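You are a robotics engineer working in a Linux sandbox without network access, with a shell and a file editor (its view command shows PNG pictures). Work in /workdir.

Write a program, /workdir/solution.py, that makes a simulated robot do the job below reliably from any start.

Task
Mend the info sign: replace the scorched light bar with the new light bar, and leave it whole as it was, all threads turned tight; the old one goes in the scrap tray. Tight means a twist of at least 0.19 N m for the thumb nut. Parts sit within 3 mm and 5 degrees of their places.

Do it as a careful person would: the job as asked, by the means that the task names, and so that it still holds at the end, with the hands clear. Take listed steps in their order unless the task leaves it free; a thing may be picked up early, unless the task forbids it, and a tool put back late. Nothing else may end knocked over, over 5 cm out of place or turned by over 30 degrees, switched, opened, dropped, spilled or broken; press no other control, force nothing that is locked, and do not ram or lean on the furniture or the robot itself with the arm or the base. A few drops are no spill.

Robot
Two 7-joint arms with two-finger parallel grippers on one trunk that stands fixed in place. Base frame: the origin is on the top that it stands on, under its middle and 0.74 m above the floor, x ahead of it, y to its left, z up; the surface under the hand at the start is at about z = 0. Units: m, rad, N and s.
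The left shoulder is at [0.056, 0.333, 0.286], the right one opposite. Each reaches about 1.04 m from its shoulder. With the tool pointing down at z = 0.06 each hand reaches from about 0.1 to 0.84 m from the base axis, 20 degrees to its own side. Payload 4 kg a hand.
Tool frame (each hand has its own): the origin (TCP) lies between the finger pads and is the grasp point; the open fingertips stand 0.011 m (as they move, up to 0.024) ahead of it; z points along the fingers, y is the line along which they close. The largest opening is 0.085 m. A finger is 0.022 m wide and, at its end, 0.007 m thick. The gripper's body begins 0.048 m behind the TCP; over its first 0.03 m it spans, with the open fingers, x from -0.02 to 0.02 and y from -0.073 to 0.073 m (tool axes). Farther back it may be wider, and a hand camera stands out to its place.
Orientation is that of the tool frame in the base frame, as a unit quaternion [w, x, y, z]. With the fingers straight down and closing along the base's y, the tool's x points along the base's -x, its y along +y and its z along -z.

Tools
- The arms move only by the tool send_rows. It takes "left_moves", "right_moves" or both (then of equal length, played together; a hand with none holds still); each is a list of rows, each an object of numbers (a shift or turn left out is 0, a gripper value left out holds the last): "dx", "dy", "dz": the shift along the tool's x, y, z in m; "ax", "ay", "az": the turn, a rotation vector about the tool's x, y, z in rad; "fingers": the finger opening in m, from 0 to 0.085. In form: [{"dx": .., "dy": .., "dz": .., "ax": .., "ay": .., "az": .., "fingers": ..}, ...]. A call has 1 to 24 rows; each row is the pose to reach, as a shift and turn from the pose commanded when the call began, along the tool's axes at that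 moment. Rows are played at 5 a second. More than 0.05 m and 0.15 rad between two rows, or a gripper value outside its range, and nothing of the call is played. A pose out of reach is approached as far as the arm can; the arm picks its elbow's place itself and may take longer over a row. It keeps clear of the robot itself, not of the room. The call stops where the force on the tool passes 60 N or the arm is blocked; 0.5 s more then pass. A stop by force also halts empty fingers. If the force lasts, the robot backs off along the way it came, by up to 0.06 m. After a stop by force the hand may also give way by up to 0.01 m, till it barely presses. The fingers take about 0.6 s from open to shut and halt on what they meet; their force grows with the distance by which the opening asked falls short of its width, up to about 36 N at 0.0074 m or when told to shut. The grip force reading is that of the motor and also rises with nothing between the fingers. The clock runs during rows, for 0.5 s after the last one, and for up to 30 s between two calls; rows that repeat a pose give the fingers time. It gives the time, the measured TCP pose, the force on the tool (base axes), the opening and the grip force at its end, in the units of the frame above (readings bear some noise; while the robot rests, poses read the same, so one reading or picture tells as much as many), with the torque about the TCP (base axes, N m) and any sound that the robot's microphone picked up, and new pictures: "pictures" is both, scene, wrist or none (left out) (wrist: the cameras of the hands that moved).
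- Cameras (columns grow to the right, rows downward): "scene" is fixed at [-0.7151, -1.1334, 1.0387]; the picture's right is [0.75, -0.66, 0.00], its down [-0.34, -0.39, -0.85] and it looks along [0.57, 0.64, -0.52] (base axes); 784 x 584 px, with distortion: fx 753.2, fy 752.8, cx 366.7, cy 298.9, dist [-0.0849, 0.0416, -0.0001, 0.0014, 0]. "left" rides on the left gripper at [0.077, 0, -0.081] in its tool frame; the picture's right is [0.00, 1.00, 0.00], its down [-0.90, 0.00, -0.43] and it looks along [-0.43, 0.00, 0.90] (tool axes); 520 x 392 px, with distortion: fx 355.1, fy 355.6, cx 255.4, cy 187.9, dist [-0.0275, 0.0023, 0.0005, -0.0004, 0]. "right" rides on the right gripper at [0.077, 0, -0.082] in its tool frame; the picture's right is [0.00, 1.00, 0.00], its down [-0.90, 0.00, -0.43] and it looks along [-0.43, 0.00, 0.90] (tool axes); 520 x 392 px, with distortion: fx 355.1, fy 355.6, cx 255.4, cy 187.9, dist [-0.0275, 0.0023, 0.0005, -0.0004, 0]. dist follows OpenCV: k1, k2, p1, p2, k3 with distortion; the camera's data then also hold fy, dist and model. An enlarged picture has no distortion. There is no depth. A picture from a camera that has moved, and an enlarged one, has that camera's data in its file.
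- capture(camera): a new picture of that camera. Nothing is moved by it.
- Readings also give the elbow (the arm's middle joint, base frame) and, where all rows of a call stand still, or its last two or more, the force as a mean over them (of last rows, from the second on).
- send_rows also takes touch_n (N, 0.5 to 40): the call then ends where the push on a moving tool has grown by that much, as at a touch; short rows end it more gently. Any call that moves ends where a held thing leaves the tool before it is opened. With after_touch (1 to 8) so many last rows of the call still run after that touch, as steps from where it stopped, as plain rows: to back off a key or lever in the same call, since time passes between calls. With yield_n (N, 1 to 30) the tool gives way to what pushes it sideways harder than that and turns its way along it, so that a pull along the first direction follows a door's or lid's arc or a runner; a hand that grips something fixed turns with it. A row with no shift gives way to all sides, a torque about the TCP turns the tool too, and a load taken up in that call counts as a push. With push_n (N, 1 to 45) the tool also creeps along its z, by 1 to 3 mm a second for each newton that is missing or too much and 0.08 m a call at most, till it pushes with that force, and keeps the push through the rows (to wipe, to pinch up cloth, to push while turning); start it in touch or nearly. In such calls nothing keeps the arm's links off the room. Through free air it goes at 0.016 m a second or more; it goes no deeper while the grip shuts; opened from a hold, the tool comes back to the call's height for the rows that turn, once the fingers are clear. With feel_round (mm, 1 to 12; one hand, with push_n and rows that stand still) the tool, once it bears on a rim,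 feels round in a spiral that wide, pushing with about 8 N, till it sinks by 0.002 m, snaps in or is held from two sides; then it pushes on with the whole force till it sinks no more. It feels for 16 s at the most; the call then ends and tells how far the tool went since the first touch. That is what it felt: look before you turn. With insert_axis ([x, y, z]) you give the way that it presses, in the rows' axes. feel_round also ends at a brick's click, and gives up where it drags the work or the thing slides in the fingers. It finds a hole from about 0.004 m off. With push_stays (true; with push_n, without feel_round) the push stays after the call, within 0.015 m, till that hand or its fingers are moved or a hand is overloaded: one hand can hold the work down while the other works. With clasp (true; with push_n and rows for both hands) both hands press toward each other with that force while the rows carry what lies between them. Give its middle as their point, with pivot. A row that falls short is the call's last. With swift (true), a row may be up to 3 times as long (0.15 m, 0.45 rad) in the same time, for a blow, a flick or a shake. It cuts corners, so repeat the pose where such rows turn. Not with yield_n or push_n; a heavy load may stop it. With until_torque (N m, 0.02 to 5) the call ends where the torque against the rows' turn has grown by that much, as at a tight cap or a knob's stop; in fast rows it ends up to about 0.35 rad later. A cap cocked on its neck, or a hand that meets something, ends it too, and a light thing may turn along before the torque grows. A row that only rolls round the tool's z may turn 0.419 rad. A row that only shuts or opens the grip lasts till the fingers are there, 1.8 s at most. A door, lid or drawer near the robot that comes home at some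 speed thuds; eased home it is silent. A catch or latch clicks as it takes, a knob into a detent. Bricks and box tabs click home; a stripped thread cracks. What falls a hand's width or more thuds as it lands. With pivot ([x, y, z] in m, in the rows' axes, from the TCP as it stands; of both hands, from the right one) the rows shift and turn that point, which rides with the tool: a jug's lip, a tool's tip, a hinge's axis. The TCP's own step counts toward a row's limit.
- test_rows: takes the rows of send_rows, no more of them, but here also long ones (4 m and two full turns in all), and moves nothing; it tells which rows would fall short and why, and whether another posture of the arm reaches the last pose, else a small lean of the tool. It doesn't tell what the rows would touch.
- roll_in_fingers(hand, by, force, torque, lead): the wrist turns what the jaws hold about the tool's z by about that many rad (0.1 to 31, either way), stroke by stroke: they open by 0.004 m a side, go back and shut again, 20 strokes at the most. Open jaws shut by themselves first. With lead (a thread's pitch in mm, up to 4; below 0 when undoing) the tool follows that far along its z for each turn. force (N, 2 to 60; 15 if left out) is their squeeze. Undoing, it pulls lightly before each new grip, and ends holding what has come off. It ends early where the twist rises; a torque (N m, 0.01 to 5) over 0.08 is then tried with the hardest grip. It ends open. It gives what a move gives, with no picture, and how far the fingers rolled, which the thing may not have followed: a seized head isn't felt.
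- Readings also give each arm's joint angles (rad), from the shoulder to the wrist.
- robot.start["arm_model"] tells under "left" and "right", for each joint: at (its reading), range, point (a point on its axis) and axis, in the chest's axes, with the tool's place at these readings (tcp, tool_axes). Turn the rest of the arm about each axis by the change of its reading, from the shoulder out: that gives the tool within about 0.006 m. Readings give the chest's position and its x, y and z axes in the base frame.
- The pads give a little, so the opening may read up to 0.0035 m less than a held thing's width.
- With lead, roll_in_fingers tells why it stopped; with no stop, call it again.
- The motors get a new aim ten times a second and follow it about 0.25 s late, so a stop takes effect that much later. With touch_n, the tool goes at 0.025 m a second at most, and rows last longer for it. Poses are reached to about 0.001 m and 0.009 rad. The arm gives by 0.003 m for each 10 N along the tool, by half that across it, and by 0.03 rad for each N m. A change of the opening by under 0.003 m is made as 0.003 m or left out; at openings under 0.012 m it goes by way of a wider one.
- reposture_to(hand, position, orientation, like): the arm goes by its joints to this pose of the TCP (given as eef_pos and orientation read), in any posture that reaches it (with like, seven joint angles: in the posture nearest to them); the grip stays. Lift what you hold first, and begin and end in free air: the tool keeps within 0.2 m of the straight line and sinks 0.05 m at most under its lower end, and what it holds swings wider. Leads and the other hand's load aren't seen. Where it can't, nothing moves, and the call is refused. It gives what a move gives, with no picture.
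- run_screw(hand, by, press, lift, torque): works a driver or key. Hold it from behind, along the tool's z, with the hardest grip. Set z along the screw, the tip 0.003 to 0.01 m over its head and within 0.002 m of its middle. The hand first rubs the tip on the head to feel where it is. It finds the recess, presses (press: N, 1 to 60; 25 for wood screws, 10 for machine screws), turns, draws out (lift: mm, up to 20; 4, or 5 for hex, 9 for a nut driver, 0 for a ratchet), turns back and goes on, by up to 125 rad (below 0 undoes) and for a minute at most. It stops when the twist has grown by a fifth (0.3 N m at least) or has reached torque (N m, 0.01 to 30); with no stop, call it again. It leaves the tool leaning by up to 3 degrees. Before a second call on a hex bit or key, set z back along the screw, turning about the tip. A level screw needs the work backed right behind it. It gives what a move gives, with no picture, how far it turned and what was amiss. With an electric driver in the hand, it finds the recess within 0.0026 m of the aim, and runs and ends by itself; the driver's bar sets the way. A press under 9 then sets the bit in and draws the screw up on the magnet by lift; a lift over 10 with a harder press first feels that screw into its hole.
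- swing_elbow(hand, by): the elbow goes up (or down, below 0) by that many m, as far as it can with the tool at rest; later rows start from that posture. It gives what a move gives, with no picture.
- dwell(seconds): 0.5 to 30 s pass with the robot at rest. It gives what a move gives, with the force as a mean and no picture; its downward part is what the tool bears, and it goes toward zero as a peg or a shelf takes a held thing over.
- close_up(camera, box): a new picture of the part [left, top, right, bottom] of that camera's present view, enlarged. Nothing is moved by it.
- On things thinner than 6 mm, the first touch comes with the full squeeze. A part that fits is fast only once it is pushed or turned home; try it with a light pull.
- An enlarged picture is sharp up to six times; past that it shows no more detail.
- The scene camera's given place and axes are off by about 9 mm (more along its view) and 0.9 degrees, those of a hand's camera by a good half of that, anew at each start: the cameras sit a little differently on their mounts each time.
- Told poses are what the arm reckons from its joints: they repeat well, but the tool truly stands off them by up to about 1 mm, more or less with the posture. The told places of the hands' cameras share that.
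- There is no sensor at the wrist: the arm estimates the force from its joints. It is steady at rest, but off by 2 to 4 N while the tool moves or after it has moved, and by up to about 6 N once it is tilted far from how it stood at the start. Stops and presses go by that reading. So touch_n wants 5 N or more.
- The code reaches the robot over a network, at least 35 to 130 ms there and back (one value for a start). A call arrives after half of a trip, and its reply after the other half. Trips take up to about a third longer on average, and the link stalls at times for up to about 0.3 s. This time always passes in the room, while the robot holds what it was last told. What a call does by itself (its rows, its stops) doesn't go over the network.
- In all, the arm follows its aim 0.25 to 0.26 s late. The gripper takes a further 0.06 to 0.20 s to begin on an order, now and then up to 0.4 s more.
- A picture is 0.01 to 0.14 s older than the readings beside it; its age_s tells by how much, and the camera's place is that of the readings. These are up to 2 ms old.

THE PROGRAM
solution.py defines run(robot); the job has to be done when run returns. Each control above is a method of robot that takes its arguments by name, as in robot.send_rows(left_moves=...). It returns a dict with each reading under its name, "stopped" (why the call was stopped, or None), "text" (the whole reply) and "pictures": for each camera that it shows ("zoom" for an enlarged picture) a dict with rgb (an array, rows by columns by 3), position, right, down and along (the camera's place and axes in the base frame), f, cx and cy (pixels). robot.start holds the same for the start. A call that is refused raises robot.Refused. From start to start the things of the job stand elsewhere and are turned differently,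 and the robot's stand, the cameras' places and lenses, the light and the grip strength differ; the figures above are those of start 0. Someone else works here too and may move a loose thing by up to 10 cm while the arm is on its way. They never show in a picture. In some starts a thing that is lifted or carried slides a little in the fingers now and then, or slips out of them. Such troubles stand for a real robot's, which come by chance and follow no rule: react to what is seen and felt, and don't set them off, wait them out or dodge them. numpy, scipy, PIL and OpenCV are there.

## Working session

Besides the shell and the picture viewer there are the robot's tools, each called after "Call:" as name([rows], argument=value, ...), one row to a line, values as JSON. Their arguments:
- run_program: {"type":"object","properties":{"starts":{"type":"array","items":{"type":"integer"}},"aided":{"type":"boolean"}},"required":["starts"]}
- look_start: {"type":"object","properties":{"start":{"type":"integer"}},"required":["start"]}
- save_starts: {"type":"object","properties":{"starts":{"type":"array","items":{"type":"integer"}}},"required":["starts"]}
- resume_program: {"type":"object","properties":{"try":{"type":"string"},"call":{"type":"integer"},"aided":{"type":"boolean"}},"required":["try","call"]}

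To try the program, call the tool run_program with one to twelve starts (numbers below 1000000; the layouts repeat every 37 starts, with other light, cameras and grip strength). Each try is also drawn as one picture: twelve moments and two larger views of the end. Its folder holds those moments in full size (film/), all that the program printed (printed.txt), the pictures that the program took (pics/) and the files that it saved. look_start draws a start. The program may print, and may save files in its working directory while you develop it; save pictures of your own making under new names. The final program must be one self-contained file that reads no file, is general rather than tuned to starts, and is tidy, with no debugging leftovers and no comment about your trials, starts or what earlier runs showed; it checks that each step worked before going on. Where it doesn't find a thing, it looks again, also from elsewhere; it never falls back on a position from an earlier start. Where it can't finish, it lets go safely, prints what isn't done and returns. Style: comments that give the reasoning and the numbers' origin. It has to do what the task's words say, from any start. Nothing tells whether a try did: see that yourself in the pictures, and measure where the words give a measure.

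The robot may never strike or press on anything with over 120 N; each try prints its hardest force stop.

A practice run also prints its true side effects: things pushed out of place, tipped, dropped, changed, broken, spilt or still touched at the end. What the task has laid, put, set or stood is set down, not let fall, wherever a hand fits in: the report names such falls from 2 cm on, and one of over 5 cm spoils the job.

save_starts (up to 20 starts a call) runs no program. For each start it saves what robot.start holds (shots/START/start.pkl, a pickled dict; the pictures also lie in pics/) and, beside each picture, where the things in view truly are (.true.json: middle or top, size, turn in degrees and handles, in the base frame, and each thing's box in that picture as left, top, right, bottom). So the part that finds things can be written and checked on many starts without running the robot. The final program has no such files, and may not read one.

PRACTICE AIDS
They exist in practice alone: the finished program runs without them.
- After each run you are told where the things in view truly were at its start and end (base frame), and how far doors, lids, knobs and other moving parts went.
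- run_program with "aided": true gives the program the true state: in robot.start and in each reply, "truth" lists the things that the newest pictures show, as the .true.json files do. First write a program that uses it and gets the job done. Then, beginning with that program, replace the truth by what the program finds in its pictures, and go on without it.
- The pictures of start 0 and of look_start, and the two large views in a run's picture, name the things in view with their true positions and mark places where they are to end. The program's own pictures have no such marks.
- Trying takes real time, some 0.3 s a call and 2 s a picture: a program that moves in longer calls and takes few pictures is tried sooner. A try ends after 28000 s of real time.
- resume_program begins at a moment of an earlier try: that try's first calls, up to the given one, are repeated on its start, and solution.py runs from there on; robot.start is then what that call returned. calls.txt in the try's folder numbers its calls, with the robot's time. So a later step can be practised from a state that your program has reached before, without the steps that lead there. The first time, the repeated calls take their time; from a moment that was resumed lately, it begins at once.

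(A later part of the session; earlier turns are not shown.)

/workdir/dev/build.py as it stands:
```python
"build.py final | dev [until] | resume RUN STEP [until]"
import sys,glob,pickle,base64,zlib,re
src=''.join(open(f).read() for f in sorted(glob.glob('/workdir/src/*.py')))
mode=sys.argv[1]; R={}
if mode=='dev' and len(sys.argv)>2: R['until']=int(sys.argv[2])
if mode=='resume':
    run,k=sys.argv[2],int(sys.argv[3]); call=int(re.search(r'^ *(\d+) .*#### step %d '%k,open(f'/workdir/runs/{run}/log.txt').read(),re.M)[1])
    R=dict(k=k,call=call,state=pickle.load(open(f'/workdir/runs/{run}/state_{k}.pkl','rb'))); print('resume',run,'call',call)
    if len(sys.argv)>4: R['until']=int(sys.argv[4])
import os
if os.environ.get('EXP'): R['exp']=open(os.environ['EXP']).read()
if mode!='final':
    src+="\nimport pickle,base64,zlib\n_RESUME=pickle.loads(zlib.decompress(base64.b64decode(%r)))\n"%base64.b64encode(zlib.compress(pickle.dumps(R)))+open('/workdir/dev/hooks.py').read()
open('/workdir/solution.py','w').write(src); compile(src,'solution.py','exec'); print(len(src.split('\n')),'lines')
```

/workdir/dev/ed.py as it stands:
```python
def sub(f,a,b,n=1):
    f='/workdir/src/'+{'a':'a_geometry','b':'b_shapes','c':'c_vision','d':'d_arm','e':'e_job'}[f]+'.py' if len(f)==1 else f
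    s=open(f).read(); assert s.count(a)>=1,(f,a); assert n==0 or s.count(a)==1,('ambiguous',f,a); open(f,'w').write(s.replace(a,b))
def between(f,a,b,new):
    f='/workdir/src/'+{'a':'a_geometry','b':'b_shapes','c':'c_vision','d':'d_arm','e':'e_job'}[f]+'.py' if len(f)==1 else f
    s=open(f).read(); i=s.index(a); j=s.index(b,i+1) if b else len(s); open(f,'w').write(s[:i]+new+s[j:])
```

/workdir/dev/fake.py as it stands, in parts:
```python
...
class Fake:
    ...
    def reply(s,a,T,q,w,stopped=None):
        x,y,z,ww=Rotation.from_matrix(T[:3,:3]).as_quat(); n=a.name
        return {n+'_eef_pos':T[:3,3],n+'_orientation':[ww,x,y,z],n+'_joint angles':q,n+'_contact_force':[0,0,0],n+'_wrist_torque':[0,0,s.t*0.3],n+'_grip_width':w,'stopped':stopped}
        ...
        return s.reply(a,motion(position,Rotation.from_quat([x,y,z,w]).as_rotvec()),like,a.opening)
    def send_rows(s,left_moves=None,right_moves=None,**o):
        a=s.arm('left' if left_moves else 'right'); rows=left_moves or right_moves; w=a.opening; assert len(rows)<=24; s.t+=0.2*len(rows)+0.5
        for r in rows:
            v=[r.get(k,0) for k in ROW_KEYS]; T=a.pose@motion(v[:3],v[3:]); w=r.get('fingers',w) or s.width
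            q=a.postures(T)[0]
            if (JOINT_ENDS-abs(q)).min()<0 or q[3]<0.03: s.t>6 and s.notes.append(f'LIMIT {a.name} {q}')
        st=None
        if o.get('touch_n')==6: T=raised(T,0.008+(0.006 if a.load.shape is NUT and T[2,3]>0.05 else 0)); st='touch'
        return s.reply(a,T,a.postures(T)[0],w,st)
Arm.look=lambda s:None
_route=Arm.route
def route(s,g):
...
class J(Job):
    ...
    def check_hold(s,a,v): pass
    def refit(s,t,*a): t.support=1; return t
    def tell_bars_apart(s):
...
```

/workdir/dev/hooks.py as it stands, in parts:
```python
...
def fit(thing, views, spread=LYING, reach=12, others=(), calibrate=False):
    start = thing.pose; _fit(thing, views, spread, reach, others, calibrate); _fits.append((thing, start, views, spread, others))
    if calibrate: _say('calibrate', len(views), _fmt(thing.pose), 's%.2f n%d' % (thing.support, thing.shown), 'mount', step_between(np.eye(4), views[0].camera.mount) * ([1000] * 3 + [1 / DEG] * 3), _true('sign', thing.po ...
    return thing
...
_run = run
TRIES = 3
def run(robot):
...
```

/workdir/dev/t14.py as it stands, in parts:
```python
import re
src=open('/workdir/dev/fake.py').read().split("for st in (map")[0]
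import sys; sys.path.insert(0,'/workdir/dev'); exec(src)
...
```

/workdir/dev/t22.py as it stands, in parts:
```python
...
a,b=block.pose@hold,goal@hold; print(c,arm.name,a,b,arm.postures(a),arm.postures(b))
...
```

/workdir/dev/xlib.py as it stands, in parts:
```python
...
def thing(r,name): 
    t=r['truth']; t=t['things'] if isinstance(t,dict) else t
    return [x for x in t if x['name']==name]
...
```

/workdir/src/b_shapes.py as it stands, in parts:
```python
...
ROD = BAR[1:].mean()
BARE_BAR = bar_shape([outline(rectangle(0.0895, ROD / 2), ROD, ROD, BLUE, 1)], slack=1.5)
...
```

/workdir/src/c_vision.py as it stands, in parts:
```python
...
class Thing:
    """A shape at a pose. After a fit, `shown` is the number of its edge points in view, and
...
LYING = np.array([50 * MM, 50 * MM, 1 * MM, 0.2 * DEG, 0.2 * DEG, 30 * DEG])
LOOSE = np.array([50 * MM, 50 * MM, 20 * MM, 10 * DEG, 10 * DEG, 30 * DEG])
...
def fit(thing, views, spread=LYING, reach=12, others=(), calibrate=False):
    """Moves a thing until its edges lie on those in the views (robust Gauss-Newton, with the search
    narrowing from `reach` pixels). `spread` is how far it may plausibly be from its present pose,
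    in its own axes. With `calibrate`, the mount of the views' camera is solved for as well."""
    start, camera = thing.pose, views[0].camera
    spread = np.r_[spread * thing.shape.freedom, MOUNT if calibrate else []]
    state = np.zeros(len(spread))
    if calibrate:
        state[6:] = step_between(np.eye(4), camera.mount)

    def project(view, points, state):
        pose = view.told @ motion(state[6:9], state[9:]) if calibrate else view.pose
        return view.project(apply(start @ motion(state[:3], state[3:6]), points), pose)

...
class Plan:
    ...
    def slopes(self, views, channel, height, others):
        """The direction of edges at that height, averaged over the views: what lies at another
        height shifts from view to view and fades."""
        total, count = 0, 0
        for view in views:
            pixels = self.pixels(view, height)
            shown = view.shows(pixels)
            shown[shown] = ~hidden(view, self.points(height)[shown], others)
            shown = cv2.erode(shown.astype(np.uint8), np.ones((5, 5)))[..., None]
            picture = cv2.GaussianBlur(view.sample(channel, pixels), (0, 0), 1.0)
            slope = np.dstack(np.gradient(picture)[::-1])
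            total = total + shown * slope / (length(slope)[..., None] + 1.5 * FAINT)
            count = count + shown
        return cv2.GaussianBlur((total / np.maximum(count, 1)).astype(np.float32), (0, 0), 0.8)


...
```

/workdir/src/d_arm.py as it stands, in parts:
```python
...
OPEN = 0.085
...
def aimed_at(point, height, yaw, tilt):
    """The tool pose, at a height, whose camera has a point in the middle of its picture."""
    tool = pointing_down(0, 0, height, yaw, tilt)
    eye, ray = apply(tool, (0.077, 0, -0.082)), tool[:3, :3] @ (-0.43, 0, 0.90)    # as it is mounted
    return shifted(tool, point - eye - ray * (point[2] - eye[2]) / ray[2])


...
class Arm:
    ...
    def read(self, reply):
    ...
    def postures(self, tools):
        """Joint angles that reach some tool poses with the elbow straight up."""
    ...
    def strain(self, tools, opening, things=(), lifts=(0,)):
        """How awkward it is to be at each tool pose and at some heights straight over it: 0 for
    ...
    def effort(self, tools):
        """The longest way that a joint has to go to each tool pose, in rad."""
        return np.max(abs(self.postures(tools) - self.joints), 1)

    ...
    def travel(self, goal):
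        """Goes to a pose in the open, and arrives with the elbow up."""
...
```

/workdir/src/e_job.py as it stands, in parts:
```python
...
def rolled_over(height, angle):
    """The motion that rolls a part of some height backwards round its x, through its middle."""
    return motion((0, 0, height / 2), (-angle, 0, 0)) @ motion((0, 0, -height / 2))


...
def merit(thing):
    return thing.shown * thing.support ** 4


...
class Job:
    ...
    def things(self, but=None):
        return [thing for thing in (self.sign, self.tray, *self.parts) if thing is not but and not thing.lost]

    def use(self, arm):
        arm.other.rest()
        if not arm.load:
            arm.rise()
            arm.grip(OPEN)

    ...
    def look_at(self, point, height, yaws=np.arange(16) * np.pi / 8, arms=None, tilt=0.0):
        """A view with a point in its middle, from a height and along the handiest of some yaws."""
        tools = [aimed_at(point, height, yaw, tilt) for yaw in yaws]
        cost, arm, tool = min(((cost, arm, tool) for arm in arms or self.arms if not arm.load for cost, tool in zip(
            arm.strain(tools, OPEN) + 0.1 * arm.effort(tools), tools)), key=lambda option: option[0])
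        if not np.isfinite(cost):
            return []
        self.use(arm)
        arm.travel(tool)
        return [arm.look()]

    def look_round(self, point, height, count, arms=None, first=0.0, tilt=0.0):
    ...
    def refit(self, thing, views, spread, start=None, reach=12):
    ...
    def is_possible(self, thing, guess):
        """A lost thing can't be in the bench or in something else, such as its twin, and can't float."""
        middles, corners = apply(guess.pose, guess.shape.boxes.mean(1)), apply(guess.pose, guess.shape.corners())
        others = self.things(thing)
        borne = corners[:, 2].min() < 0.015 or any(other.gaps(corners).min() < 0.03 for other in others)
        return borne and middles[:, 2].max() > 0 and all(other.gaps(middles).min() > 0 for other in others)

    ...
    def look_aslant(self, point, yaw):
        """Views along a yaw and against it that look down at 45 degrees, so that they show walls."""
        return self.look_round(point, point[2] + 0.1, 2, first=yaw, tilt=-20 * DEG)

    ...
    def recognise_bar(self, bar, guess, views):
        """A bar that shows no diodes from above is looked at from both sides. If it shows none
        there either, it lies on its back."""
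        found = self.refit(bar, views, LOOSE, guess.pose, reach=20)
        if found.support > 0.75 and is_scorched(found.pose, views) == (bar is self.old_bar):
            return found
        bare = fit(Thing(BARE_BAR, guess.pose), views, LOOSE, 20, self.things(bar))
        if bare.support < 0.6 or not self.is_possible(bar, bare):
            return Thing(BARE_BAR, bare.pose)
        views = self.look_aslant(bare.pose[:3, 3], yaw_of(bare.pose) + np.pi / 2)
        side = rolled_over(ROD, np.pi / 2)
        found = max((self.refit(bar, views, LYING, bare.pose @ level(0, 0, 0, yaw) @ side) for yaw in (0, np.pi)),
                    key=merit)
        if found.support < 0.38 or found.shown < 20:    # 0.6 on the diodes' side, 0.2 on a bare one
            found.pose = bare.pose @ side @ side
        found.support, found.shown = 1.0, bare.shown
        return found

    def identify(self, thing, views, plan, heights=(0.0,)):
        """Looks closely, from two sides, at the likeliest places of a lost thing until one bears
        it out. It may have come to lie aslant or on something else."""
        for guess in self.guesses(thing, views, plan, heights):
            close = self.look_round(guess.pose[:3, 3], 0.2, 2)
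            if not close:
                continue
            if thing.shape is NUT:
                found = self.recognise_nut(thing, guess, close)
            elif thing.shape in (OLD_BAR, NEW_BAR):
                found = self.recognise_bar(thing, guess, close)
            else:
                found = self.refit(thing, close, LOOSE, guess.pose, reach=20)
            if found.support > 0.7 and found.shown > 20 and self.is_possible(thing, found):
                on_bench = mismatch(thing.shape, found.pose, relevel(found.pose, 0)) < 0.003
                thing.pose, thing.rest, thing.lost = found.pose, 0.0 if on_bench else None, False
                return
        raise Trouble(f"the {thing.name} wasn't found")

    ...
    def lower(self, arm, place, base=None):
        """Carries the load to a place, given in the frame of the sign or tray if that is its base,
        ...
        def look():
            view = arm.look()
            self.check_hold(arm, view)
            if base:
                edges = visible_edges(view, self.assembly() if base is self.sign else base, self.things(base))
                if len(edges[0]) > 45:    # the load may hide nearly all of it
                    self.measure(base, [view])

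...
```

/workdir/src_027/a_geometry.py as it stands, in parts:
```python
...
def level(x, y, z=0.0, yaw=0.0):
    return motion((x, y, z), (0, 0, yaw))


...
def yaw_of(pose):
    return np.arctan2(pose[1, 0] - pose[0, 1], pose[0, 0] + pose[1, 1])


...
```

```bash
cd /workdir; python - <<'E'
import sys; sys.path.insert(0,'dev')
from ed import *
between('e','        bare = fit(Thing(BARE_BAR, guess.pose)','    def identify','''        found = fit(Thing(BARE_BAR, guess.pose), views, LOOSE, 20, self.things(bar))
        if found.support > 0.7 and self.is_possible(bar, found):
            views = self.look_aslant(found.pose[:3, 3], yaw_of(found.pose) + np.pi / 2)
            quarter = rolled_over(ROD, np.pi / 2)
            sides = [found.pose @ level(0, 0, 0, yaw) @ quarter for yaw in (0, np.pi)]
            best, side = max(((self.refit(bar, views, LYING, side), side) for side in sides), key=lambda pair: merit(pair[0]))
            found.pose = side if best.support > 0.38 else side @ quarter    # 0.6 with diodes, 0.2 without
        return found

''')
sub('e',"""        tools = [aimed_at(point, height, yaw, tilt) for yaw in yaws]
        cost, arm, tool = min(((cost, arm, tool) for arm in arms or self.arms if not arm.load for cost, tool in zip(
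            arm.strain(tools, OPEN) + 0.1 * arm.effort(tools), tools)), key=lambda option: option[0])
        if not np.isfinite(cost):
            return []
        self.use(arm)
        arm.travel(tool)
        return [arm.look()]
""","""        tools, arms = [aimed_at(point, height, yaw, tilt) for yaw in yaws], arms or self.arms
        costs = np.array([arm.strain(tools, OPEN) + 0.1 * arm.effort(tools) for arm in arms])
        if not np.isfinite(costs).any():
            return []
        which, best = np.unravel_index(np.argmin(costs), costs.shape)
        self.use(arms[which])
        arms[which].travel(tools[best])
        return [arms[which].look()]
""")
s=open('dev/fake.py').read()
s=s.replace("Arm.look=lambda s:None","Arm.look=lambda s:None\nimport lib; _G=Job.lower.__globals__; _G['visible_edges']=lambda *a:[[]]")
s=s.replace("def refit(s,t,*a): t.support=1; return t","def refit(s,t,*a,**k): t.support=1; return t")
open('dev/fake.py','w').write(s)
E
grep -n 'look_at(\|look_round(' src/e_job.py; cat dev/lib.py | head -20; time python dev/fake.py 0 25
```

```text
163:    def look_at(self, point, height, yaws=np.arange(16) * np.pi / 8, arms=None, tilt=0.0):
174:    def look_round(self, point, height, count, arms=None, first=0.0, tilt=0.0):
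177:            views += self.look_at(point, height, yaw + np.linspace(-0.6, 0.6, 5), arms, tilt)
251:        far = self.look_round(centre, 0.32, 3, [arm])
252:        near = self.look_round(centre, 0.15, 3, [arm])
293:        return self.look_round(point, point[2] + 0.1, 2, first=yaw, tilt=-20 * DEG)
331:            close = self.look_round(guess.pose[:3, 3], 0.2, 2)
349:        views, plan = self.look_round(place, 0.36, 3), Plan.round(place, 0.25)
366:        views = self.look_at(self.sign.pose[:3, 3], 0.22)
638:            self.measure(self.tray, self.look_at(self.tray.pose[:3, 3], 0.2))
670:            seat, part.rest, views = part.inside, None, self.look_round(part.pose[:3, 3], 0.15, 2)
import glob,sys,time
for _f in sorted(glob.glob('/workdir/src/*.py')): exec(compile(open(_f).read(),_f,'exec'))
sys.path.insert(0,'/workdir/dev')
from lst import load,sheet
def mkview(s,cam):
    T=np.eye(4); T[:3,:3]=s['R']; T[:3,3]=s['p']; return View(s,cam,T,s['w'])
def true(S,name):
    for s in S:
        t=s['truth']; t=t['things'] if isinstance(t,dict) else t
        for x in t or []:
            if x['name']==name: return level(*x['centre'][:2],0,np.radians(x['yaw']))
def draw(view,things,scale=2,others=()):
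    im=np.clip(view.rgb*view.camera.gain*255,0,255).astype(np.uint8); im=cv2.resize(im,None,fx=scale,fy=scale,interpolation=cv2.INTER_CUBIC)
    m=cv2.resize(view.clear,None,fx=scale,fy=scale,interpolation=0); im[(m-cv2.erode(m,None))>0]=(255,0,255)
    for t in things:
        P,px,n,ch,sg=visible_edges(view,t,[o for o in list(things)+list(others) if o is not t])
        if not len(P): continue
        d,st=find_edges(view,px,n,ch,sg,2)
        for p,nn,dd,ss in zip(px,n,d,st):
            ok=ss>FAINT and abs(dd)<1.2
0 sim 790 cpu 2 LIMIT left [ 0.    0.15  0.    1.61 -0.    1.38  3.14] cal right (2, 3) c1.1 thumb:L sweep2.4 thumb:R c1.1 frame:L c0.2 face:L c1.1 scorc:R(t0) c0.9 new:R(t0) c0.2 face:L c0.5 frame:L c0.1 thumb:L sweep2.4 c0.2 thumb:R
25 sim 777 cpu 4 c1.2 thumb:R thumb:L c1.2 frame:L c0.1 face:L c1.0 scorc:R(t0) c2.0 c2.3 new:L(t12) c1.4 new:R(t12) c0.1 face:L c0.5 frame:L c0.2 thumb:R c0.2 thumb:L
real	0m6.850s
user	0m6.608s
sys	0m0.337s
```

```bash
cd /workdir; python - <<'E'
import sys; sys.path.insert(0,'dev')
from ed import *
sub('e',"""        tools, arms = [aimed_at(point, height, yaw, tilt) for yaw in yaws], arms or self.arms
""","""        tools = [aimed_at(point, height, yaw, tilt) for yaw in yaws]
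        arms = arms or [arm for arm in self.arms if not arm.load]
""")
sub('c',"    start, camera = thing.pose, views[0].camera\n","    start, camera = thing.pose, views[0].camera if calibrate else None\n")
sub('c',"        total, count = 0, 0\n","        total, count = np.zeros(self.xy.shape), 0\n")
E
(python dev/fake.py $(seq 0 18) > /tmp/f1.txt 2>&1 &  python dev/fake.py $(seq 19 36) > /tmp/f2.txt 2>&1; wait); cat /tmp/f1.txt /tmp/f2.txt | sed 's/LIMIT left \[[^]]*3.14\]//' | cut -c1-260
```

```text
0 sim 790 cpu 2  cal right (2, 3) c1.1 thumb:L sweep2.4 thumb:R c1.1 frame:L c0.2 face:L c1.1 scorc:R(t0) c0.9 new:R(t0) c0.2 face:L c0.5 frame:L c0.1 thumb:L sweep2.4 c0.2 thumb:R
Traceback (most recent call last):
  File "/workdir/dev/fake.py", line 71, in <module>
    try: step()
         ~~~~^^
  File "/workdir/dev/fake.py", line 39, in get_bearings
    s.survey(0.45); T=s.truth
    ~~~~~~~~^^^^^^
  File "/workdir/src/e_job.py", line 159, in survey
    arm.travel(tool)
    ~~~~~~~~~~^^^^^^
  File "/workdir/src/d_arm.py", line 272, in travel
    self.command(self.robot.swing_elbow, hand=self.name, by=0.3)
                 ^^^^^^^^^^^^^^^^^^^^^^
AttributeError: 'Fake' object has no attribute 'swing_elbow'
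Traceback (most recent call last):
  File "/workdir/dev/fake.py", line 71, in <module>
    try: step()
         ~~~~^^
  File "/workdir/dev/fake.py", line 39, in get_bearings
    s.survey(0.45); T=s.truth
    ~~~~~~~~^^^^^^
  File "/workdir/src/e_job.py", line 155, in survey
    self.use(arm)
    ~~~~~~~~^^^^^
  File "/workdir/src/e_job.py", line 144, in use
    arm.other.rest()
    ~~~~~~~~~~~~~~^^
  File "/workdir/src/d_arm.py", line 289, in rest
    self.travel(goal)
    ~~~~~~~~~~~^^^^^^
  File "/workdir/src/d_arm.py", line 272, in travel
    self.command(self.robot.swing_elbow, hand=self.name, by=0.3)
                 ^^^^^^^^^^^^^^^^^^^^^^
AttributeError: 'Fake' object has no attribute 'swing_elbow'
```

```bash
cd /workdir; python - <<'E'
s=open('dev/fake.py').read()
s=s.replace("    def send_rows(","    def swing_elbow(s,hand,by):\n        a=s.arm(hand); return s.reply(a,a.pose,a.postures(a.pose)[0],a.opening)\n    def send_rows(")
open('dev/fake.py','w').write(s)
E
(python dev/fake.py $(seq 0 18) > /tmp/f1.txt 2>&1 &  python dev/fake.py $(seq 19 36) > /tmp/f2.txt 2>&1; wait); cat /tmp/f1.txt /tmp/f2.txt | sed 's/LIMIT left \[[^]]*3.14\]//' | cut -c1-260
```

```text
0 sim 790 cpu 2  cal right (2, 3) c1.1 thumb:L sweep2.4 thumb:R c1.1 frame:L c0.2 face:L c1.1 scorc:R(t0) c0.9 new:R(t0) c0.2 face:L c0.5 frame:L c0.1 thumb:L sweep2.4 c0.2 thumb:R
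1 sim 814 cpu 2 c1.9 thumb:L thumb:R c1.9 frame:R via1 c0.1 face:R via1 c1.0 scorc:R(t0) c1.0 new:L(t0) c0.1 face:R via1 c0.6 frame:R via1 c0.2 thumb:L c0.2 thumb:R
2 sim 846 cpu 2 c2.2 thumb:L via1 thumb:R c2.2 frame:L via1 c0.1 face:R via1 c0.6 scorc:R(t12) c0.4 new:L(t12) c0.1 face:R via1 c0.5 frame:L via1 c0.2 thumb:L c0.2 thumb:R
3 sim 801 cpu 2 c2.0 thumb:L thumb:R c2.0 frame:L c0.1 face:L c1.0 scorc:R(t0) c1.1 new:L(t0) c0.1 face:L c0.6 frame:L c0.2 thumb:L c0.2 thumb:R
4 sim 797 cpu 4 c2.0 thumb:L thumb:L c2.0 frame:R via1 c0.2 face:R via1 c1.0 scorc:R(t0) c2.3 c2.6 new:R(t24) c1.1 new:R(t0) c0.2 face:R via1 c0.6 frame:R via1 c0.2 thumb:L c0.2 thumb:L
5 sim 808 cpu 2 cal right (2, 3) c1.7 thumb:L sweep2.4 thumb:R c1.7 frame:L c0.5 face:L c0.2 scorc:R(t0) c0.4 new:L(t12) c0.5 face:L c0.5 frame:L c0.1 thumb:L sweep2.4 c0.8 thumb:R
6 sim 832 cpu 2 c1.6 thumb:L sweep2.4 via1 thumb:R c1.6 frame:L c0.1 face:R c1.3 scorc:R(t12) via1 c1.2 new:R(t12) c0.1 face:R c0.5 frame:L c0.2 thumb:L sweep2.4 c0.2 thumb:R
7 sim 751 cpu 2 c1.6 thumb:L thumb:R c1.6 frame:L c0.2 face:L c1.0 scorc:R(t0) c1.0 new:L(t0) c0.2 face:L c0.6 frame:L c0.2 thumb:L c0.2 thumb:R
8 sim 777 cpu 2 via1 c2.3 via1 thumb:L thumb:L c2.3 frame:R c0.5 face:R via1 c0.5 scorc:R(t12) c0.5 new:R(t12) c0.5 face:R c0.6 frame:R c0.2 via1 thumb:L c0.2 thumb:L
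9 sim 775 cpu 2 LIMIT left [0.06 0.19 0.   1.56 0.   1.39 3.08] cal right (2, 3) c1.5 thumb:L sweep3.2 thumb:R c1.5 frame:L c0.1 face:L c1.0 scorc:R(t0) c1.0 new:L(t0) c0.1 face:L c0.5 frame:L c0.1 thumb:L sweep3.2 c0.2 thumb:R
10 sim 755 cpu 2 c1.3 thumb:L thumb:L c1.3 frame:L c0.1 face:L c1.0 scorc:R(t0) c1.2 new:R(t0) c0.1 face:L c0.5 frame:L c0.2 thumb:L c0.2 thumb:L
11 sim 843 cpu 2 cal left (2, 3) via1 c1.6 via1 thumb:L via1 thumb:R c1.6 frame:R c0.1 face:R via1 c0.5 scorc:L(t12) via1 c1.4 new:L(t24) via1 c0.1 face:R c0.5 frame:R c0.1 via1 thumb:L c0.2 thumb:R
12 sim 778 cpu 4 c1.5 thumb:R thumb:L c1.5 frame:L c0.1 face:R c1.1 scorc:R(t0) c1.6 c1.8 new:R(t12) c0.1 face:R c0.5 frame:L c0.1 thumb:R c0.2 thumb:L
13 sim 795 cpu 2 LIMIT left [0.03 0.17 0.   1.59 0.   1.38 3.11] c2.5 thumb:R thumb:L c2.5 frame:R via1 c0.2 face:R via1 c1.0 scorc:L(t0) c1.0 new:L(t0) c0.2 face:R via1 c0.6 frame:R via1 c0.2 thumb:R c0.2 thumb:L
14 sim 779 cpu 2 c1.5 thumb:R thumb:L c1.5 frame:L c0.1 face:R c0.6 scorc:R(t12) c0.2 new:L(t0) c0.1 face:R c0.6 frame:L c0.1 thumb:R c0.2 thumb:L
15 sim 754 cpu 2 c2.0 thumb:L thumb:L c2.0 frame:R via1 c0.2 face:R via1 c1.4 scorc:R(t12) c1.2 new:R(t0) c0.2 face:R via1 c0.6 via1 frame:R via1 c0.2 via1 thumb:L c0.2 thumb:L
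16 sim 759 cpu 2 cal right (2, 3) c1.8 thumb:L thumb:L c1.8 frame:L c0.1 face:L c1.0 scorc:R(t0) c1.0 new:L(t0) c0.1 face:L c0.5 frame:L c0.2 thumb:L c0.2 thumb:L
17 sim 779 cpu 2 c1.5 thumb:L thumb:R c1.5 frame:L c0.1 face:R c0.2 scorc:R(t0) c0.5 new:L(t10) c0.1 face:R c0.5 frame:L c0.1 thumb:L c0.1 thumb:R
18 sim 742 cpu 2 c2.0 sweep2.4 thumb:L thumb:L c1.9 frame:L c0.3 face:L c1.2 scorc:R(t12) c1.2 new:R(t12) c0.3 face:L c0.5 frame:L sweep2.4 c0.2 thumb:L c0.2 thumb:L
19 sim 811 cpu 2 c1.8 thumb:L thumb:L c1.8 frame:R via1 c0.2 face:R via1 c1.0 scorc:R(t0) c1.0 new:L(t0) c0.2 face:R via1 c0.6 via1 frame:R via1 c0.2 thumb:L c0.2 thumb:L
20 sim 814 cpu 2 cal right (2, 3) c1.8 thumb:R thumb:L c1.8 frame:L c0.2 face:L c0.2 scorc:L(t0) c0.2 new:L(t0) c0.2 face:L c0.6 frame:L c0.2 thumb:R c0.2 thumb:L
21 sim 805 cpu 5 cal left (2, 3) c1.3 thumb:R thumb:L c1.4 frame:R c0.2 face:L c1.6 c1.3 scorc:R(t12) c1.8 c1.9 new:R(t12) via1 c0.2 face:L c0.6 frame:R c0.2 thumb:R c0.2 thumb:L
22 sim 791 cpu 2 c1.3 thumb:L thumb:L c1.3 frame:R c0.2 via1 face:L c1.0 scorc:R(t0) via1 c1.3 new:R(t12) c0.2 face:L c0.6 frame:R c0.2 thumb:L c0.1 thumb:L
23 sim 747 cpu 2 c1.7 thumb:L thumb:L c1.7 frame:L c0.1 face:R c0.2 scorc:R(t0) c0.7 new:R(t12) c0.1 face:R c0.5 frame:L c0.1 thumb:L c0.2 thumb:L
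24 sim 724 cpu 2 cal right (2, 3) c1.7 thumb:L thumb:L c1.7 frame:L c0.1 face:L c1.0 scorc:R(t0) c1.1 new:L(t0) c0.1 face:L c0.5 frame:L c0.2 thumb:L c0.2 thumb:L
25 sim 777 cpu 4 c1.2 thumb:R thumb:L c1.2 frame:L c0.1 face:L c1.0 scorc:R(t0) c2.0 c2.3 new:L(t12) c1.4 new:R(t12) c0.1 face:L c0.5 frame:L c0.2 thumb:R c0.2 thumb:L
26 sim 767 cpu 2 c1.3 thumb:L thumb:L c1.3 frame:L c0.1 face:L c0.2 scorc:R(t0) c0.6 new:L(t0) c0.1 face:L c0.6 frame:L c0.1 thumb:L c0.2 thumb:L
27 sim 803 cpu 3 c2.4 thumb:L thumb:L c2.4 frame:L c0.6 face:L c1.0 scorc:R(t0) c1.7 c1.2 new:L(t0) c1.0 new:R(t0) c0.6 face:L c0.6 frame:L c0.2 thumb:L c0.5 thumb:L
28 sim 780 cpu 2 c1.9 thumb:L thumb:R c1.9 frame:R via1 c0.1 face:R via1 c1.0 scorc:R(t0) c1.0 new:L(t0) c0.1 face:R via1 c0.6 frame:R via1 c0.1 thumb:L c0.2 thumb:R
29 sim 761 cpu 2 c1.6 sweep2.4 thumb:L thumb:L c1.6 frame:R c0.1 face:R c0.2 scorc:R(t0) c1.1 new:R(t12) c0.1 face:R c0.6 frame:R sweep2.4 c0.2 thumb:L c0.1 thumb:L
30 sim 820 cpu 2 c1.9 thumb:L thumb:R c1.9 frame:R via1 c0.1 face:R via1 c1.0 scorc:R(t0) c0.9 new:L(t0) c0.1 face:R via1 c0.6 frame:R via1 c0.2 thumb:L c0.2 thumb:R
31 sim 778 cpu 2 LIMIT left [0.08 0.22 0.   1.6  0.   1.32 3.06] LIMIT left [0.08 0.21 0.   1.54 0.   1.39 3.06] cal right (2, 3) c1.6 thumb:L thumb:L c1.6 frame:L via1 c0.1 face:L via1 c1.0 scorc:R(t0) c1.0 new:L(t0) c0.1 face:L via1 c0.5 frame:L via1 c0.2 th
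32 sim 765 cpu 2 c1.6 thumb:L thumb:L c1.6 frame:R via1 c0.1 face:R via1 c0.2 scorc:R(t0) c0.2 new:L(t0) c0.1 face:R via1 c0.6 frame:R via1 c0.1 thumb:L c0.1 thumb:L
33 sim 790 cpu 2 cal right (2, 3) c1.7 thumb:L thumb:R c1.7 frame:L c0.1 face:L c0.9 scorc:R(t0) c1.2 new:L(t0) c0.1 face:L c0.5 frame:L c0.2 thumb:L c0.4 thumb:R
34 sim 842 cpu 2 LIMIT left [0.07 0.23 0.   1.7  0.   1.21 3.08] LIMIT left [0.07 0.21 0.   1.63 0.   1.3  3.08] LIMIT left [0.07 0.19 0.   1.56 0.   1.39 3.08] c1.7 thumb:R thumb:L c1.7 frame:L c0.2 face:L c1.0 scorc:R(t0) c1.4 new:L(t12) via1 c0.2 face:L c0.
35 sim 806 cpu 2 c2.0 thumb:L sweep2.4 thumb:R c2.0 frame:L c0.1 face:R c0.2 scorc:R(t0) c0.2 new:L(t0) c0.1 face:R c0.5 frame:L c0.2 thumb:L sweep2.4 c0.2 thumb:R
36 sim 831 cpu 4 cal right (2, 3) c2.1 thumb:R thumb:L c2.1 frame:R via1 c0.1 face:R via1 c1.0 scorc:R(t0) c1.8 c1.3 new:L(t0) c1.0 new:R(t0) c0.1 face:R via1 c0.6 via1 frame:R via1 c0.2 thumb:R c0.2 thumb:L
```

```bash
cd /workdir; sed -i 's/^TRIES = 3/TRIES = 4/' dev/hooks.py; python dev/build.py dev; rm -rf src_040; cp -r src src_040
```

```text
1817 lines
```

Call:
run_program(starts=[11,17,25,1,2,4,5,6,8,9,13,21], aided=true)

```text
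start 11: the program ran to its end; ended at 1456 s after 690 calls; force stops 0; side effects: none; picture: runs/040_start11/film.png
truly, at the start (base frame, m): sign housing middle [0.473, -0.125, 0.027], turned 71.0 degrees; new light bar middle [0.746, -0.097, 0.008], turned 103.0 degrees; sign face middle [0.473, -0.125, 0.047], turned 71.0 degrees; sign frame middle [0.473, -0.125, 0.047], turned 71.0 degrees; thumb nut middle [0.425, -0.262, 0.053], turned 71.0 degrees; thumb nut middle [0.522, 0.011, 0.053], turned 71.0 degrees; scrap top [0.763, 0.089, 0.004], turned -168.0 degrees; repair leaflet middle [0.699, 0.322, 0.133], turned -2.0 degrees; scrap tray middle [0.763, 0.089, 0.014], turned -168.0 degrees
truly, at the end (base frame, m): sign housing middle [0.471, -0.122, 0.027], turned 72.0 degrees; sign face middle [0.471, -0.122, 0.047], turned 72.0 degrees; sign frame middle [0.471, -0.122, 0.047], turned 71.0 degrees; thumb nut middle [0.425, -0.259, 0.053], turned -29.0 degrees; thumb nut middle [0.517, 0.016, 0.053], turned 96.0 degrees; scorched light bar middle [0.765, 0.089, 0.012], turned 11.0 degrees; scrap top [0.763, 0.089, 0.004], turned -168.0 degrees
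Trying again: the new bar doesn't sit in its seat.
Trying again: the right arm fell short of its aim.
Trying again: the left arm fell short of its aim.
Trying again: the right arm fell short of its aim.
The sign is mended.

start 17: the program ran to its end; ended at 1109 s after 504 calls; force stops 0; side effects: none; picture: runs/040_start17/film.png
truly, at the start (base frame, m): sign housing middle [0.281, -0.065, 0.027], turned -37.0 degrees; new light bar middle [0.233, -0.369, 0.008], turned 138.0 degrees; sign face middle [0.281, -0.065, 0.047], turned -37.0 degrees; sign frame middle [0.281, -0.065, 0.047], turned -37.0 degrees; thumb nut middle [0.165, 0.022, 0.053], turned -37.0 degrees; thumb nut middle [0.397, -0.151, 0.053], turned -37.0 degrees; scrap top [0.426, -0.378, 0.004], turned -85.0 degrees; scrap tray middle [0.426, -0.378, 0.014], turned -85.0 degrees; repair leaflet middle [0.632, -0.078, 0.133], turned -93.0 degrees
truly, at the end (base frame, m): sign housing middle [0.279, -0.065, 0.027], turned -37.0 degrees; sign face middle [0.28, -0.065, 0.047], turned -37.0 degrees; sign frame middle [0.279, -0.065, 0.047], turned -36.0 degrees; thumb nut middle [0.163, 0.022, 0.053], turned -167.0 degrees; thumb nut middle [0.395, -0.151, 0.053], turned 85.0 degrees; scorched light bar middle [0.426, -0.378, 0.012], turned -85.0 degrees; scrap top [0.426, -0.378, 0.004], turned -85.0 degrees
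Trying again: the frame doesn't sit in its seat.
The sign is mended.

start 25: the program ran to its end; ended at 508 s after 232 calls; force stops 0; side effects: none; picture: runs/040_start25/film.png
truly, at the start (base frame, m): sign housing middle [0.313, -0.103, 0.027], turned -57.0 degrees; new light bar middle [0.161, -0.402, 0.008], turned 71.0 degrees; sign face middle [0.313, -0.103, 0.047], turned -57.0 degrees; sign frame middle [0.313, -0.103, 0.047], turned -57.0 degrees; thumb nut middle [0.234, 0.019, 0.053], turned -57.0 degrees; thumb nut middle [0.392, -0.224, 0.053], turned -57.0 degrees; scrap top [0.464, -0.502, 0.004], turned 82.0 degrees; scrap tray middle [0.464, -0.502, 0.014], turned 82.0 degrees; repair leaflet middle [0.675, -0.327, 0.133], turned -84.0 degrees
truly, at the end (base frame, m): sign housing middle [0.312, -0.103, 0.027], turned -57.0 degrees; light bar middle [0.274, -0.128, 0.013], turned -57.0 degrees; new light bar middle [0.161, -0.402, 0.008], turned 71.0 degrees; light bar middle [0.351, -0.078, 0.013], turned -57.0 degrees; sign face middle [0.421, 0.21, 0.024], turned -61.0 degrees; sign frame middle [0.42, 0.21, 0.007], turned -60.0 degrees; thumb nut middle [0.281, 0.13, 0.008], turned -1.0 degrees; thumb nut middle [0.361, -0.33, 0.008], turned 44.0 degrees; scorched light bar middle [0.464, -0.501, 0.012], turned -98.0 degrees; scrap top [0.464, -0.502, 0.004], turned 82.0 degrees
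Trying again: the left arm couldn't go its way.
Trying again: the left arm couldn't go its way.
Trying again: the left arm couldn't go its way.
Trying again: the left arm couldn't go its way.
Not done: fit the new bar; check a good bar; check a good bar; fit the face; fit the frame; screw a thumb nut tight; screw a thumb nut tight; clear the hands.

start 1: the program ran to its end; ended at 1179 s after 535 calls; force stops 0; side effects: none; picture: runs/040_start1/film.png
truly, at the start (base frame, m): sign housing middle [0.369, 0.125, 0.027], turned -85.0 degrees; new light bar middle [0.122, -0.199, 0.008], turned 11.0 degrees; sign face middle [0.369, 0.125, 0.047], turned -85.0 degrees; sign frame middle [0.369, 0.125, 0.047], turned -85.0 degrees; thumb nut middle [0.355, 0.269, 0.053], turned -85.0 degrees; thumb nut middle [0.382, -0.019, 0.053], turned -85.0 degrees; scrap top [0.407, -0.222, 0.004], turned 108.0 degrees; repair leaflet middle [0.674, 0.01, 0.133], turned -76.0 degrees; scrap tray middle [0.407, -0.222, 0.014], turned 108.0 degrees
truly, at the end (base frame, m): sign housing middle [0.37, 0.126, 0.027], turned -85.0 degrees; sign face middle [0.37, 0.126, 0.047], turned -85.0 degrees; sign frame middle [0.37, 0.126, 0.047], turned -85.0 degrees; thumb nut middle [0.356, 0.27, 0.053], turned 116.0 degrees; thumb nut middle [0.383, -0.019, 0.053], turned 92.0 degrees; scorched light bar middle [0.408, -0.221, 0.012], turned -71.0 degrees; scrap top [0.407, -0.222, 0.004], turned 108.0 degrees
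Trying again: the frame slipped out of the fingers.
Trying again: the right arm fell short of its aim.
Trying again: the thumb nut slipped out of the fingers.
The sign is mended.

start 2: the program ran to its end; ended at 1070 s after 490 calls; force stops 0; side effects: none; picture: runs/040_start2/film.png
truly, at the start (base frame, m): sign housing middle [0.34, 0.006, 0.027], turned -83.0 degrees; new light bar middle [0.095, -0.218, 0.008], turned 13.0 degrees; sign face middle [0.34, 0.006, 0.047], turned -83.0 degrees; sign frame middle [0.34, 0.006, 0.047], turned -83.0 degrees; thumb nut middle [0.322, 0.15, 0.053], turned -83.0 degrees; thumb nut middle [0.357, -0.138, 0.053], turned -83.0 degrees; scrap top [0.253, -0.471, 0.004], turned 15.0 degrees; repair leaflet middle [0.607, -0.051, 0.133], turned -84.0 degrees; scrap tray middle [0.253, -0.471, 0.014], turned 15.0 degrees
truly, at the end (base frame, m): sign housing middle [0.341, 0.006, 0.027], turned -84.0 degrees; sign face middle [0.341, 0.006, 0.047], turned -83.0 degrees; sign frame middle [0.342, 0.006, 0.047], turned -84.0 degrees; thumb nut middle [0.357, -0.138, 0.053], turned -103.0 degrees; scorched light bar middle [0.254, -0.471, 0.012], turned -166.0 degrees; scrap top [0.253, -0.471, 0.004], turned 15.0 degrees
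The sign is mended.

start 4: the program ran to its end; ended at 718 s after 332 calls; force stops 0; side effects: none; picture: runs/040_start4/film.png
truly, at the start (base frame, m): sign housing middle [0.271, -0.049, 0.027], turned -111.0 degrees; new light bar middle [0.167, -0.421, 0.008], turned 78.0 degrees; sign face middle [0.271, -0.049, 0.047], turned -111.0 degrees; sign frame middle [0.271, -0.049, 0.047], turned -111.0 degrees; thumb nut middle [0.324, 0.086, 0.053], turned -111.0 degrees; thumb nut middle [0.218, -0.184, 0.053], turned -111.0 degrees; scrap top [0.384, -0.421, 0.004], turned -128.0 degrees; repair leaflet middle [0.667, -0.158, 0.133], turned -74.0 degrees; scrap tray middle [0.384, -0.421, 0.014], turned -128.0 degrees
truly, at the end (base frame, m): sign housing middle [0.272, -0.049, 0.027], turned -111.0 degrees; light bar middle [0.23, -0.033, 0.013], turned -111.0 degrees; new light bar middle [0.272, -0.049, 0.013], turned -112.0 degrees; light bar middle [0.315, -0.066, 0.013], turned -111.0 degrees; sign face middle [0.559, -0.67, 0.024], turned 150.0 degrees; sign frame middle [0.559, -0.669, 0.007], turned 150.0 degrees; thumb nut middle [0.38, 0.191, 0.008], turned -47.0 degrees; thumb nut middle [0.279, -0.29, 0.008], turned -46.0 degrees; scorched light bar middle [0.384, -0.421, 0.012], turned -128.0 degrees; scrap top [0.384, -0.421, 0.004], turned -128.0 degrees
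Trying again: the left arm couldn't go its way.
Trying again: the new bar slipped out of the fingers.
Trying again: the new bar slipped out of the fingers.
Trying again: the new bar doesn't sit in its seat.
Not done: fit the new bar; check a good bar; check a good bar; fit the face; fit the frame; screw a thumb nut tight; screw a thumb nut tight; clear the hands.

start 5: the program ran to its end; ended at 1230 s after 600 calls; force stops 0; side effects: none; picture: runs/040_start5/film.png
truly, at the start (base frame, m): sign housing middle [0.305, 0.221, 0.027], turned -34.0 degrees; new light bar middle [0.113, -0.143, 0.008], turned 148.0 degrees; sign face middle [0.305, 0.221, 0.047], turned -34.0 degrees; sign frame middle [0.305, 0.221, 0.047], turned -34.0 degrees; thumb nut middle [0.185, 0.303, 0.053], turned -34.0 degrees; thumb nut middle [0.425, 0.14, 0.053], turned -34.0 degrees; scrap top [0.394, -0.181, 0.004], turned -172.0 degrees; scrap tray middle [0.394, -0.181, 0.014], turned -172.0 degrees; repair leaflet middle [0.684, 0.028, 0.133], turned -101.0 degrees
truly, at the end (base frame, m): sign housing middle [0.304, 0.219, 0.027], turned -34.0 degrees; sign face middle [0.305, 0.22, 0.047], turned 146.0 degrees; sign frame middle [0.305, 0.219, 0.047], turned 146.0 degrees; thumb nut middle [0.425, 0.138, 0.053], turned 56.0 degrees; thumb nut middle [0.184, 0.3, 0.053], turned 2.0 degrees; scorched light bar middle [0.395, -0.182, 0.012], turned 8.0 degrees; scrap top [0.394, -0.181, 0.004], turned -172.0 degrees
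Trying again: the sign isn't where it was.
The sign is mended.

start 6: the program ran to its end; ended at 1007 s after 486 calls; force stops 0; side effects: none; picture: runs/040_start6/film.png
truly, at the start (base frame, m): sign housing middle [0.245, -0.045, 0.027], turned -27.0 degrees; new light bar middle [0.333, -0.324, 0.008], turned 9.0 degrees; sign face middle [0.245, -0.045, 0.047], turned -27.0 degrees; sign frame middle [0.245, -0.045, 0.047], turned -27.0 degrees; thumb nut middle [0.116, 0.02, 0.053], turned -27.0 degrees; thumb nut middle [0.375, -0.11, 0.053], turned -27.0 degrees; scrap top [0.232, -0.548, 0.004], turned -13.0 degrees; repair leaflet middle [0.569, -0.245, 0.133], turned -89.0 degrees; scrap tray middle [0.232, -0.548, 0.014], turned -13.0 degrees
truly, at the end (base frame, m): sign housing middle [0.244, -0.045, 0.027], turned -27.0 degrees; sign face middle [0.244, -0.045, 0.047], turned -27.0 degrees; sign frame middle [0.245, -0.045, 0.047], turned -27.0 degrees; thumb nut middle [0.115, 0.021, 0.053], turned 16.0 degrees; thumb nut middle [0.373, -0.111, 0.053], turned -101.0 degrees; scorched light bar middle [0.232, -0.548, 0.012], turned -13.0 degrees; scrap top [0.232, -0.548, 0.004], turned -13.0 degrees
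The sign is mended.

start 8: the program ran to its end; ended at 2027 s after 865 calls; force stops 0; side effects: none; picture: runs/040_start8/film.png
truly, at the start (base frame, m): sign housing middle [0.259, -0.134, 0.027], turned -87.0 degrees; new light bar middle [0.227, -0.647, 0.008], turned 66.0 degrees; sign face middle [0.259, -0.134, 0.047], turned -87.0 degrees; sign frame middle [0.259, -0.134, 0.047], turned -87.0 degrees; thumb nut middle [0.252, 0.011, 0.053], turned -87.0 degrees; thumb nut middle [0.267, -0.278, 0.053], turned -87.0 degrees; scrap top [0.35, -0.591, 0.004], turned -86.0 degrees; scrap tray middle [0.35, -0.591, 0.014], turned -86.0 degrees; repair leaflet middle [0.622, -0.246, 0.133], turned -72.0 degrees
truly, at the end (base frame, m): sign housing middle [0.253, -0.129, 0.027], turned -86.0 degrees; sign face middle [0.253, -0.129, 0.047], turned -86.0 degrees; sign frame middle [0.253, -0.129, 0.047], turned -87.0 degrees; thumb nut middle [0.244, 0.016, 0.053], turned -114.0 degrees; thumb nut middle [0.262, -0.274, 0.053], turned 164.0 degrees; scorched light bar middle [0.35, -0.591, 0.012], turned -87.0 degrees; scrap top [0.35, -0.591, 0.004], turned -86.0 degrees
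Trying again: the nut doesn't bear on the frame.
Trying again: the nut doesn't bear on the frame.
Trying again: the nut doesn't bear on the frame.
Trying again: the nut doesn't bear on the frame.
Not done: screw a thumb nut tight; clear the hands.

start 9: the program ran to its end; ended at 220 s after 84 calls; force stops 0; side effects: none; picture: runs/040_start9/film.png
truly, at the start (base frame, m): sign housing middle [0.342, 0.19, 0.027], turned -25.0 degrees; new light bar middle [0.232, -0.197, 0.008], turned 117.0 degrees; sign face middle [0.342, 0.19, 0.047], turned -25.0 degrees; sign frame middle [0.342, 0.19, 0.047], turned -25.0 degrees; thumb nut middle [0.211, 0.253, 0.053], turned -25.0 degrees; thumb nut middle [0.473, 0.128, 0.053], turned -25.0 degrees; scrap top [0.456, -0.216, 0.004], turned 148.0 degrees; scrap tray middle [0.456, -0.216, 0.014], turned 148.0 degrees; repair leaflet middle [0.727, 0.14, 0.133], turned -92.0 degrees
truly, at the end (base frame, m): sign housing middle [0.342, 0.19, 0.027], turned -25.0 degrees; new light bar middle [0.232, -0.197, 0.008], turned 117.0 degrees; sign face middle [0.342, 0.19, 0.047], turned -25.0 degrees; sign frame middle [0.342, 0.19, 0.047], turned -25.0 degrees; thumb nut middle [0.211, 0.253, 0.053], turned -25.0 degrees; thumb nut middle [0.473, 0.128, 0.053], turned -25.0 degrees; scrap top [0.456, -0.216, 0.004], turned 148.0 degrees
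Trying again: the leaflet wasn't found.
Trying again: the leaflet wasn't found.
Trying again: the leaflet wasn't found.
Trying again: the leaflet wasn't found.
Not done: find the things; take off a thumb nut; take off a thumb nut; take off the frame; take out the face; find the scorched bar; put the scorched bar in the tray; fit the new bar; check a good bar; check a good bar; fit the face; fit the frame; screw a thumb nut tight; screw a thumb nut tight; clear the hands.

start 13: the program ran to its end; ended at 1640 s after 803 calls; force stops 0; side effects: none; picture: runs/040_start13/film.png
truly, at the start (base frame, m): sign housing middle [0.296, 0.168, 0.027], turned -126.0 degrees; new light bar middle [0.197, -0.233, 0.008], turned 104.0 degrees; sign face middle [0.296, 0.168, 0.047], turned -126.0 degrees; sign frame middle [0.296, 0.168, 0.047], turned -126.0 degrees; thumb nut middle [0.382, 0.285, 0.053], turned -126.0 degrees; thumb nut middle [0.211, 0.051, 0.053], turned -126.0 degrees; scrap top [0.354, -0.24, 0.004], turned -122.0 degrees; scrap tray middle [0.354, -0.24, 0.014], turned -122.0 degrees; repair leaflet middle [0.68, -0.029, 0.133], turned -76.0 degrees
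truly, at the end (base frame, m): sign housing middle [0.296, 0.169, 0.027], turned -126.0 degrees; sign face middle [0.296, 0.168, 0.047], turned -126.0 degrees; sign frame middle [0.296, 0.168, 0.047], turned 54.0 degrees; thumb nut middle [0.382, 0.286, 0.053], turned 50.0 degrees; scorched light bar middle [0.354, -0.241, 0.012], turned -122.0 degrees; scrap top [0.354, -0.24, 0.004], turned -122.0 degrees
Trying again: the frame slipped out of the fingers.
Trying again: the new bar isn't where it was.
Trying again: the left arm couldn't go its way.
Trying again: the new bar found nothing to stand on.
Trying again: the thumb nut slipped out of the fingers.
Trying again: the thumb nut slipped out of the fingers.
Trying again: the thumb nut can't be set upright.
The sign is mended.

start 21: the program ran to its end; ended at 1236 s after 611 calls; force stops 0; side effects: none; picture: runs/040_start21/film.png
truly, at the start (base frame, m): sign housing middle [0.335, -0.208, 0.027], turned -66.0 degrees; new light bar middle [0.188, -0.578, 0.008], turned 9.0 degrees; sign face middle [0.335, -0.208, 0.047], turned -66.0 degrees; sign frame middle [0.335, -0.208, 0.047], turned -66.0 degrees; thumb nut middle [0.276, -0.075, 0.053], turned -66.0 degrees; thumb nut middle [0.394, -0.341, 0.053], turned -66.0 degrees; scrap top [0.417, -0.565, 0.004], turned -103.0 degrees; scrap tray middle [0.417, -0.565, 0.014], turned -103.0 degrees; repair leaflet middle [0.659, -0.171, 0.133], turned -101.0 degrees
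truly, at the end (base frame, m): sign housing middle [0.337, -0.208, 0.027], turned -67.0 degrees; sign face middle [0.338, -0.208, 0.047], turned -67.0 degrees; sign frame middle [0.337, -0.207, 0.047], turned -67.0 degrees; thumb nut middle [0.28, -0.074, 0.053], turned 78.0 degrees; thumb nut middle [0.395, -0.341, 0.053], turned 93.0 degrees; scorched light bar middle [0.418, -0.564, 0.012], turned -103.0 degrees; scrap top [0.417, -0.565, 0.004], turned -103.0 degrees
The sign is mended.
```

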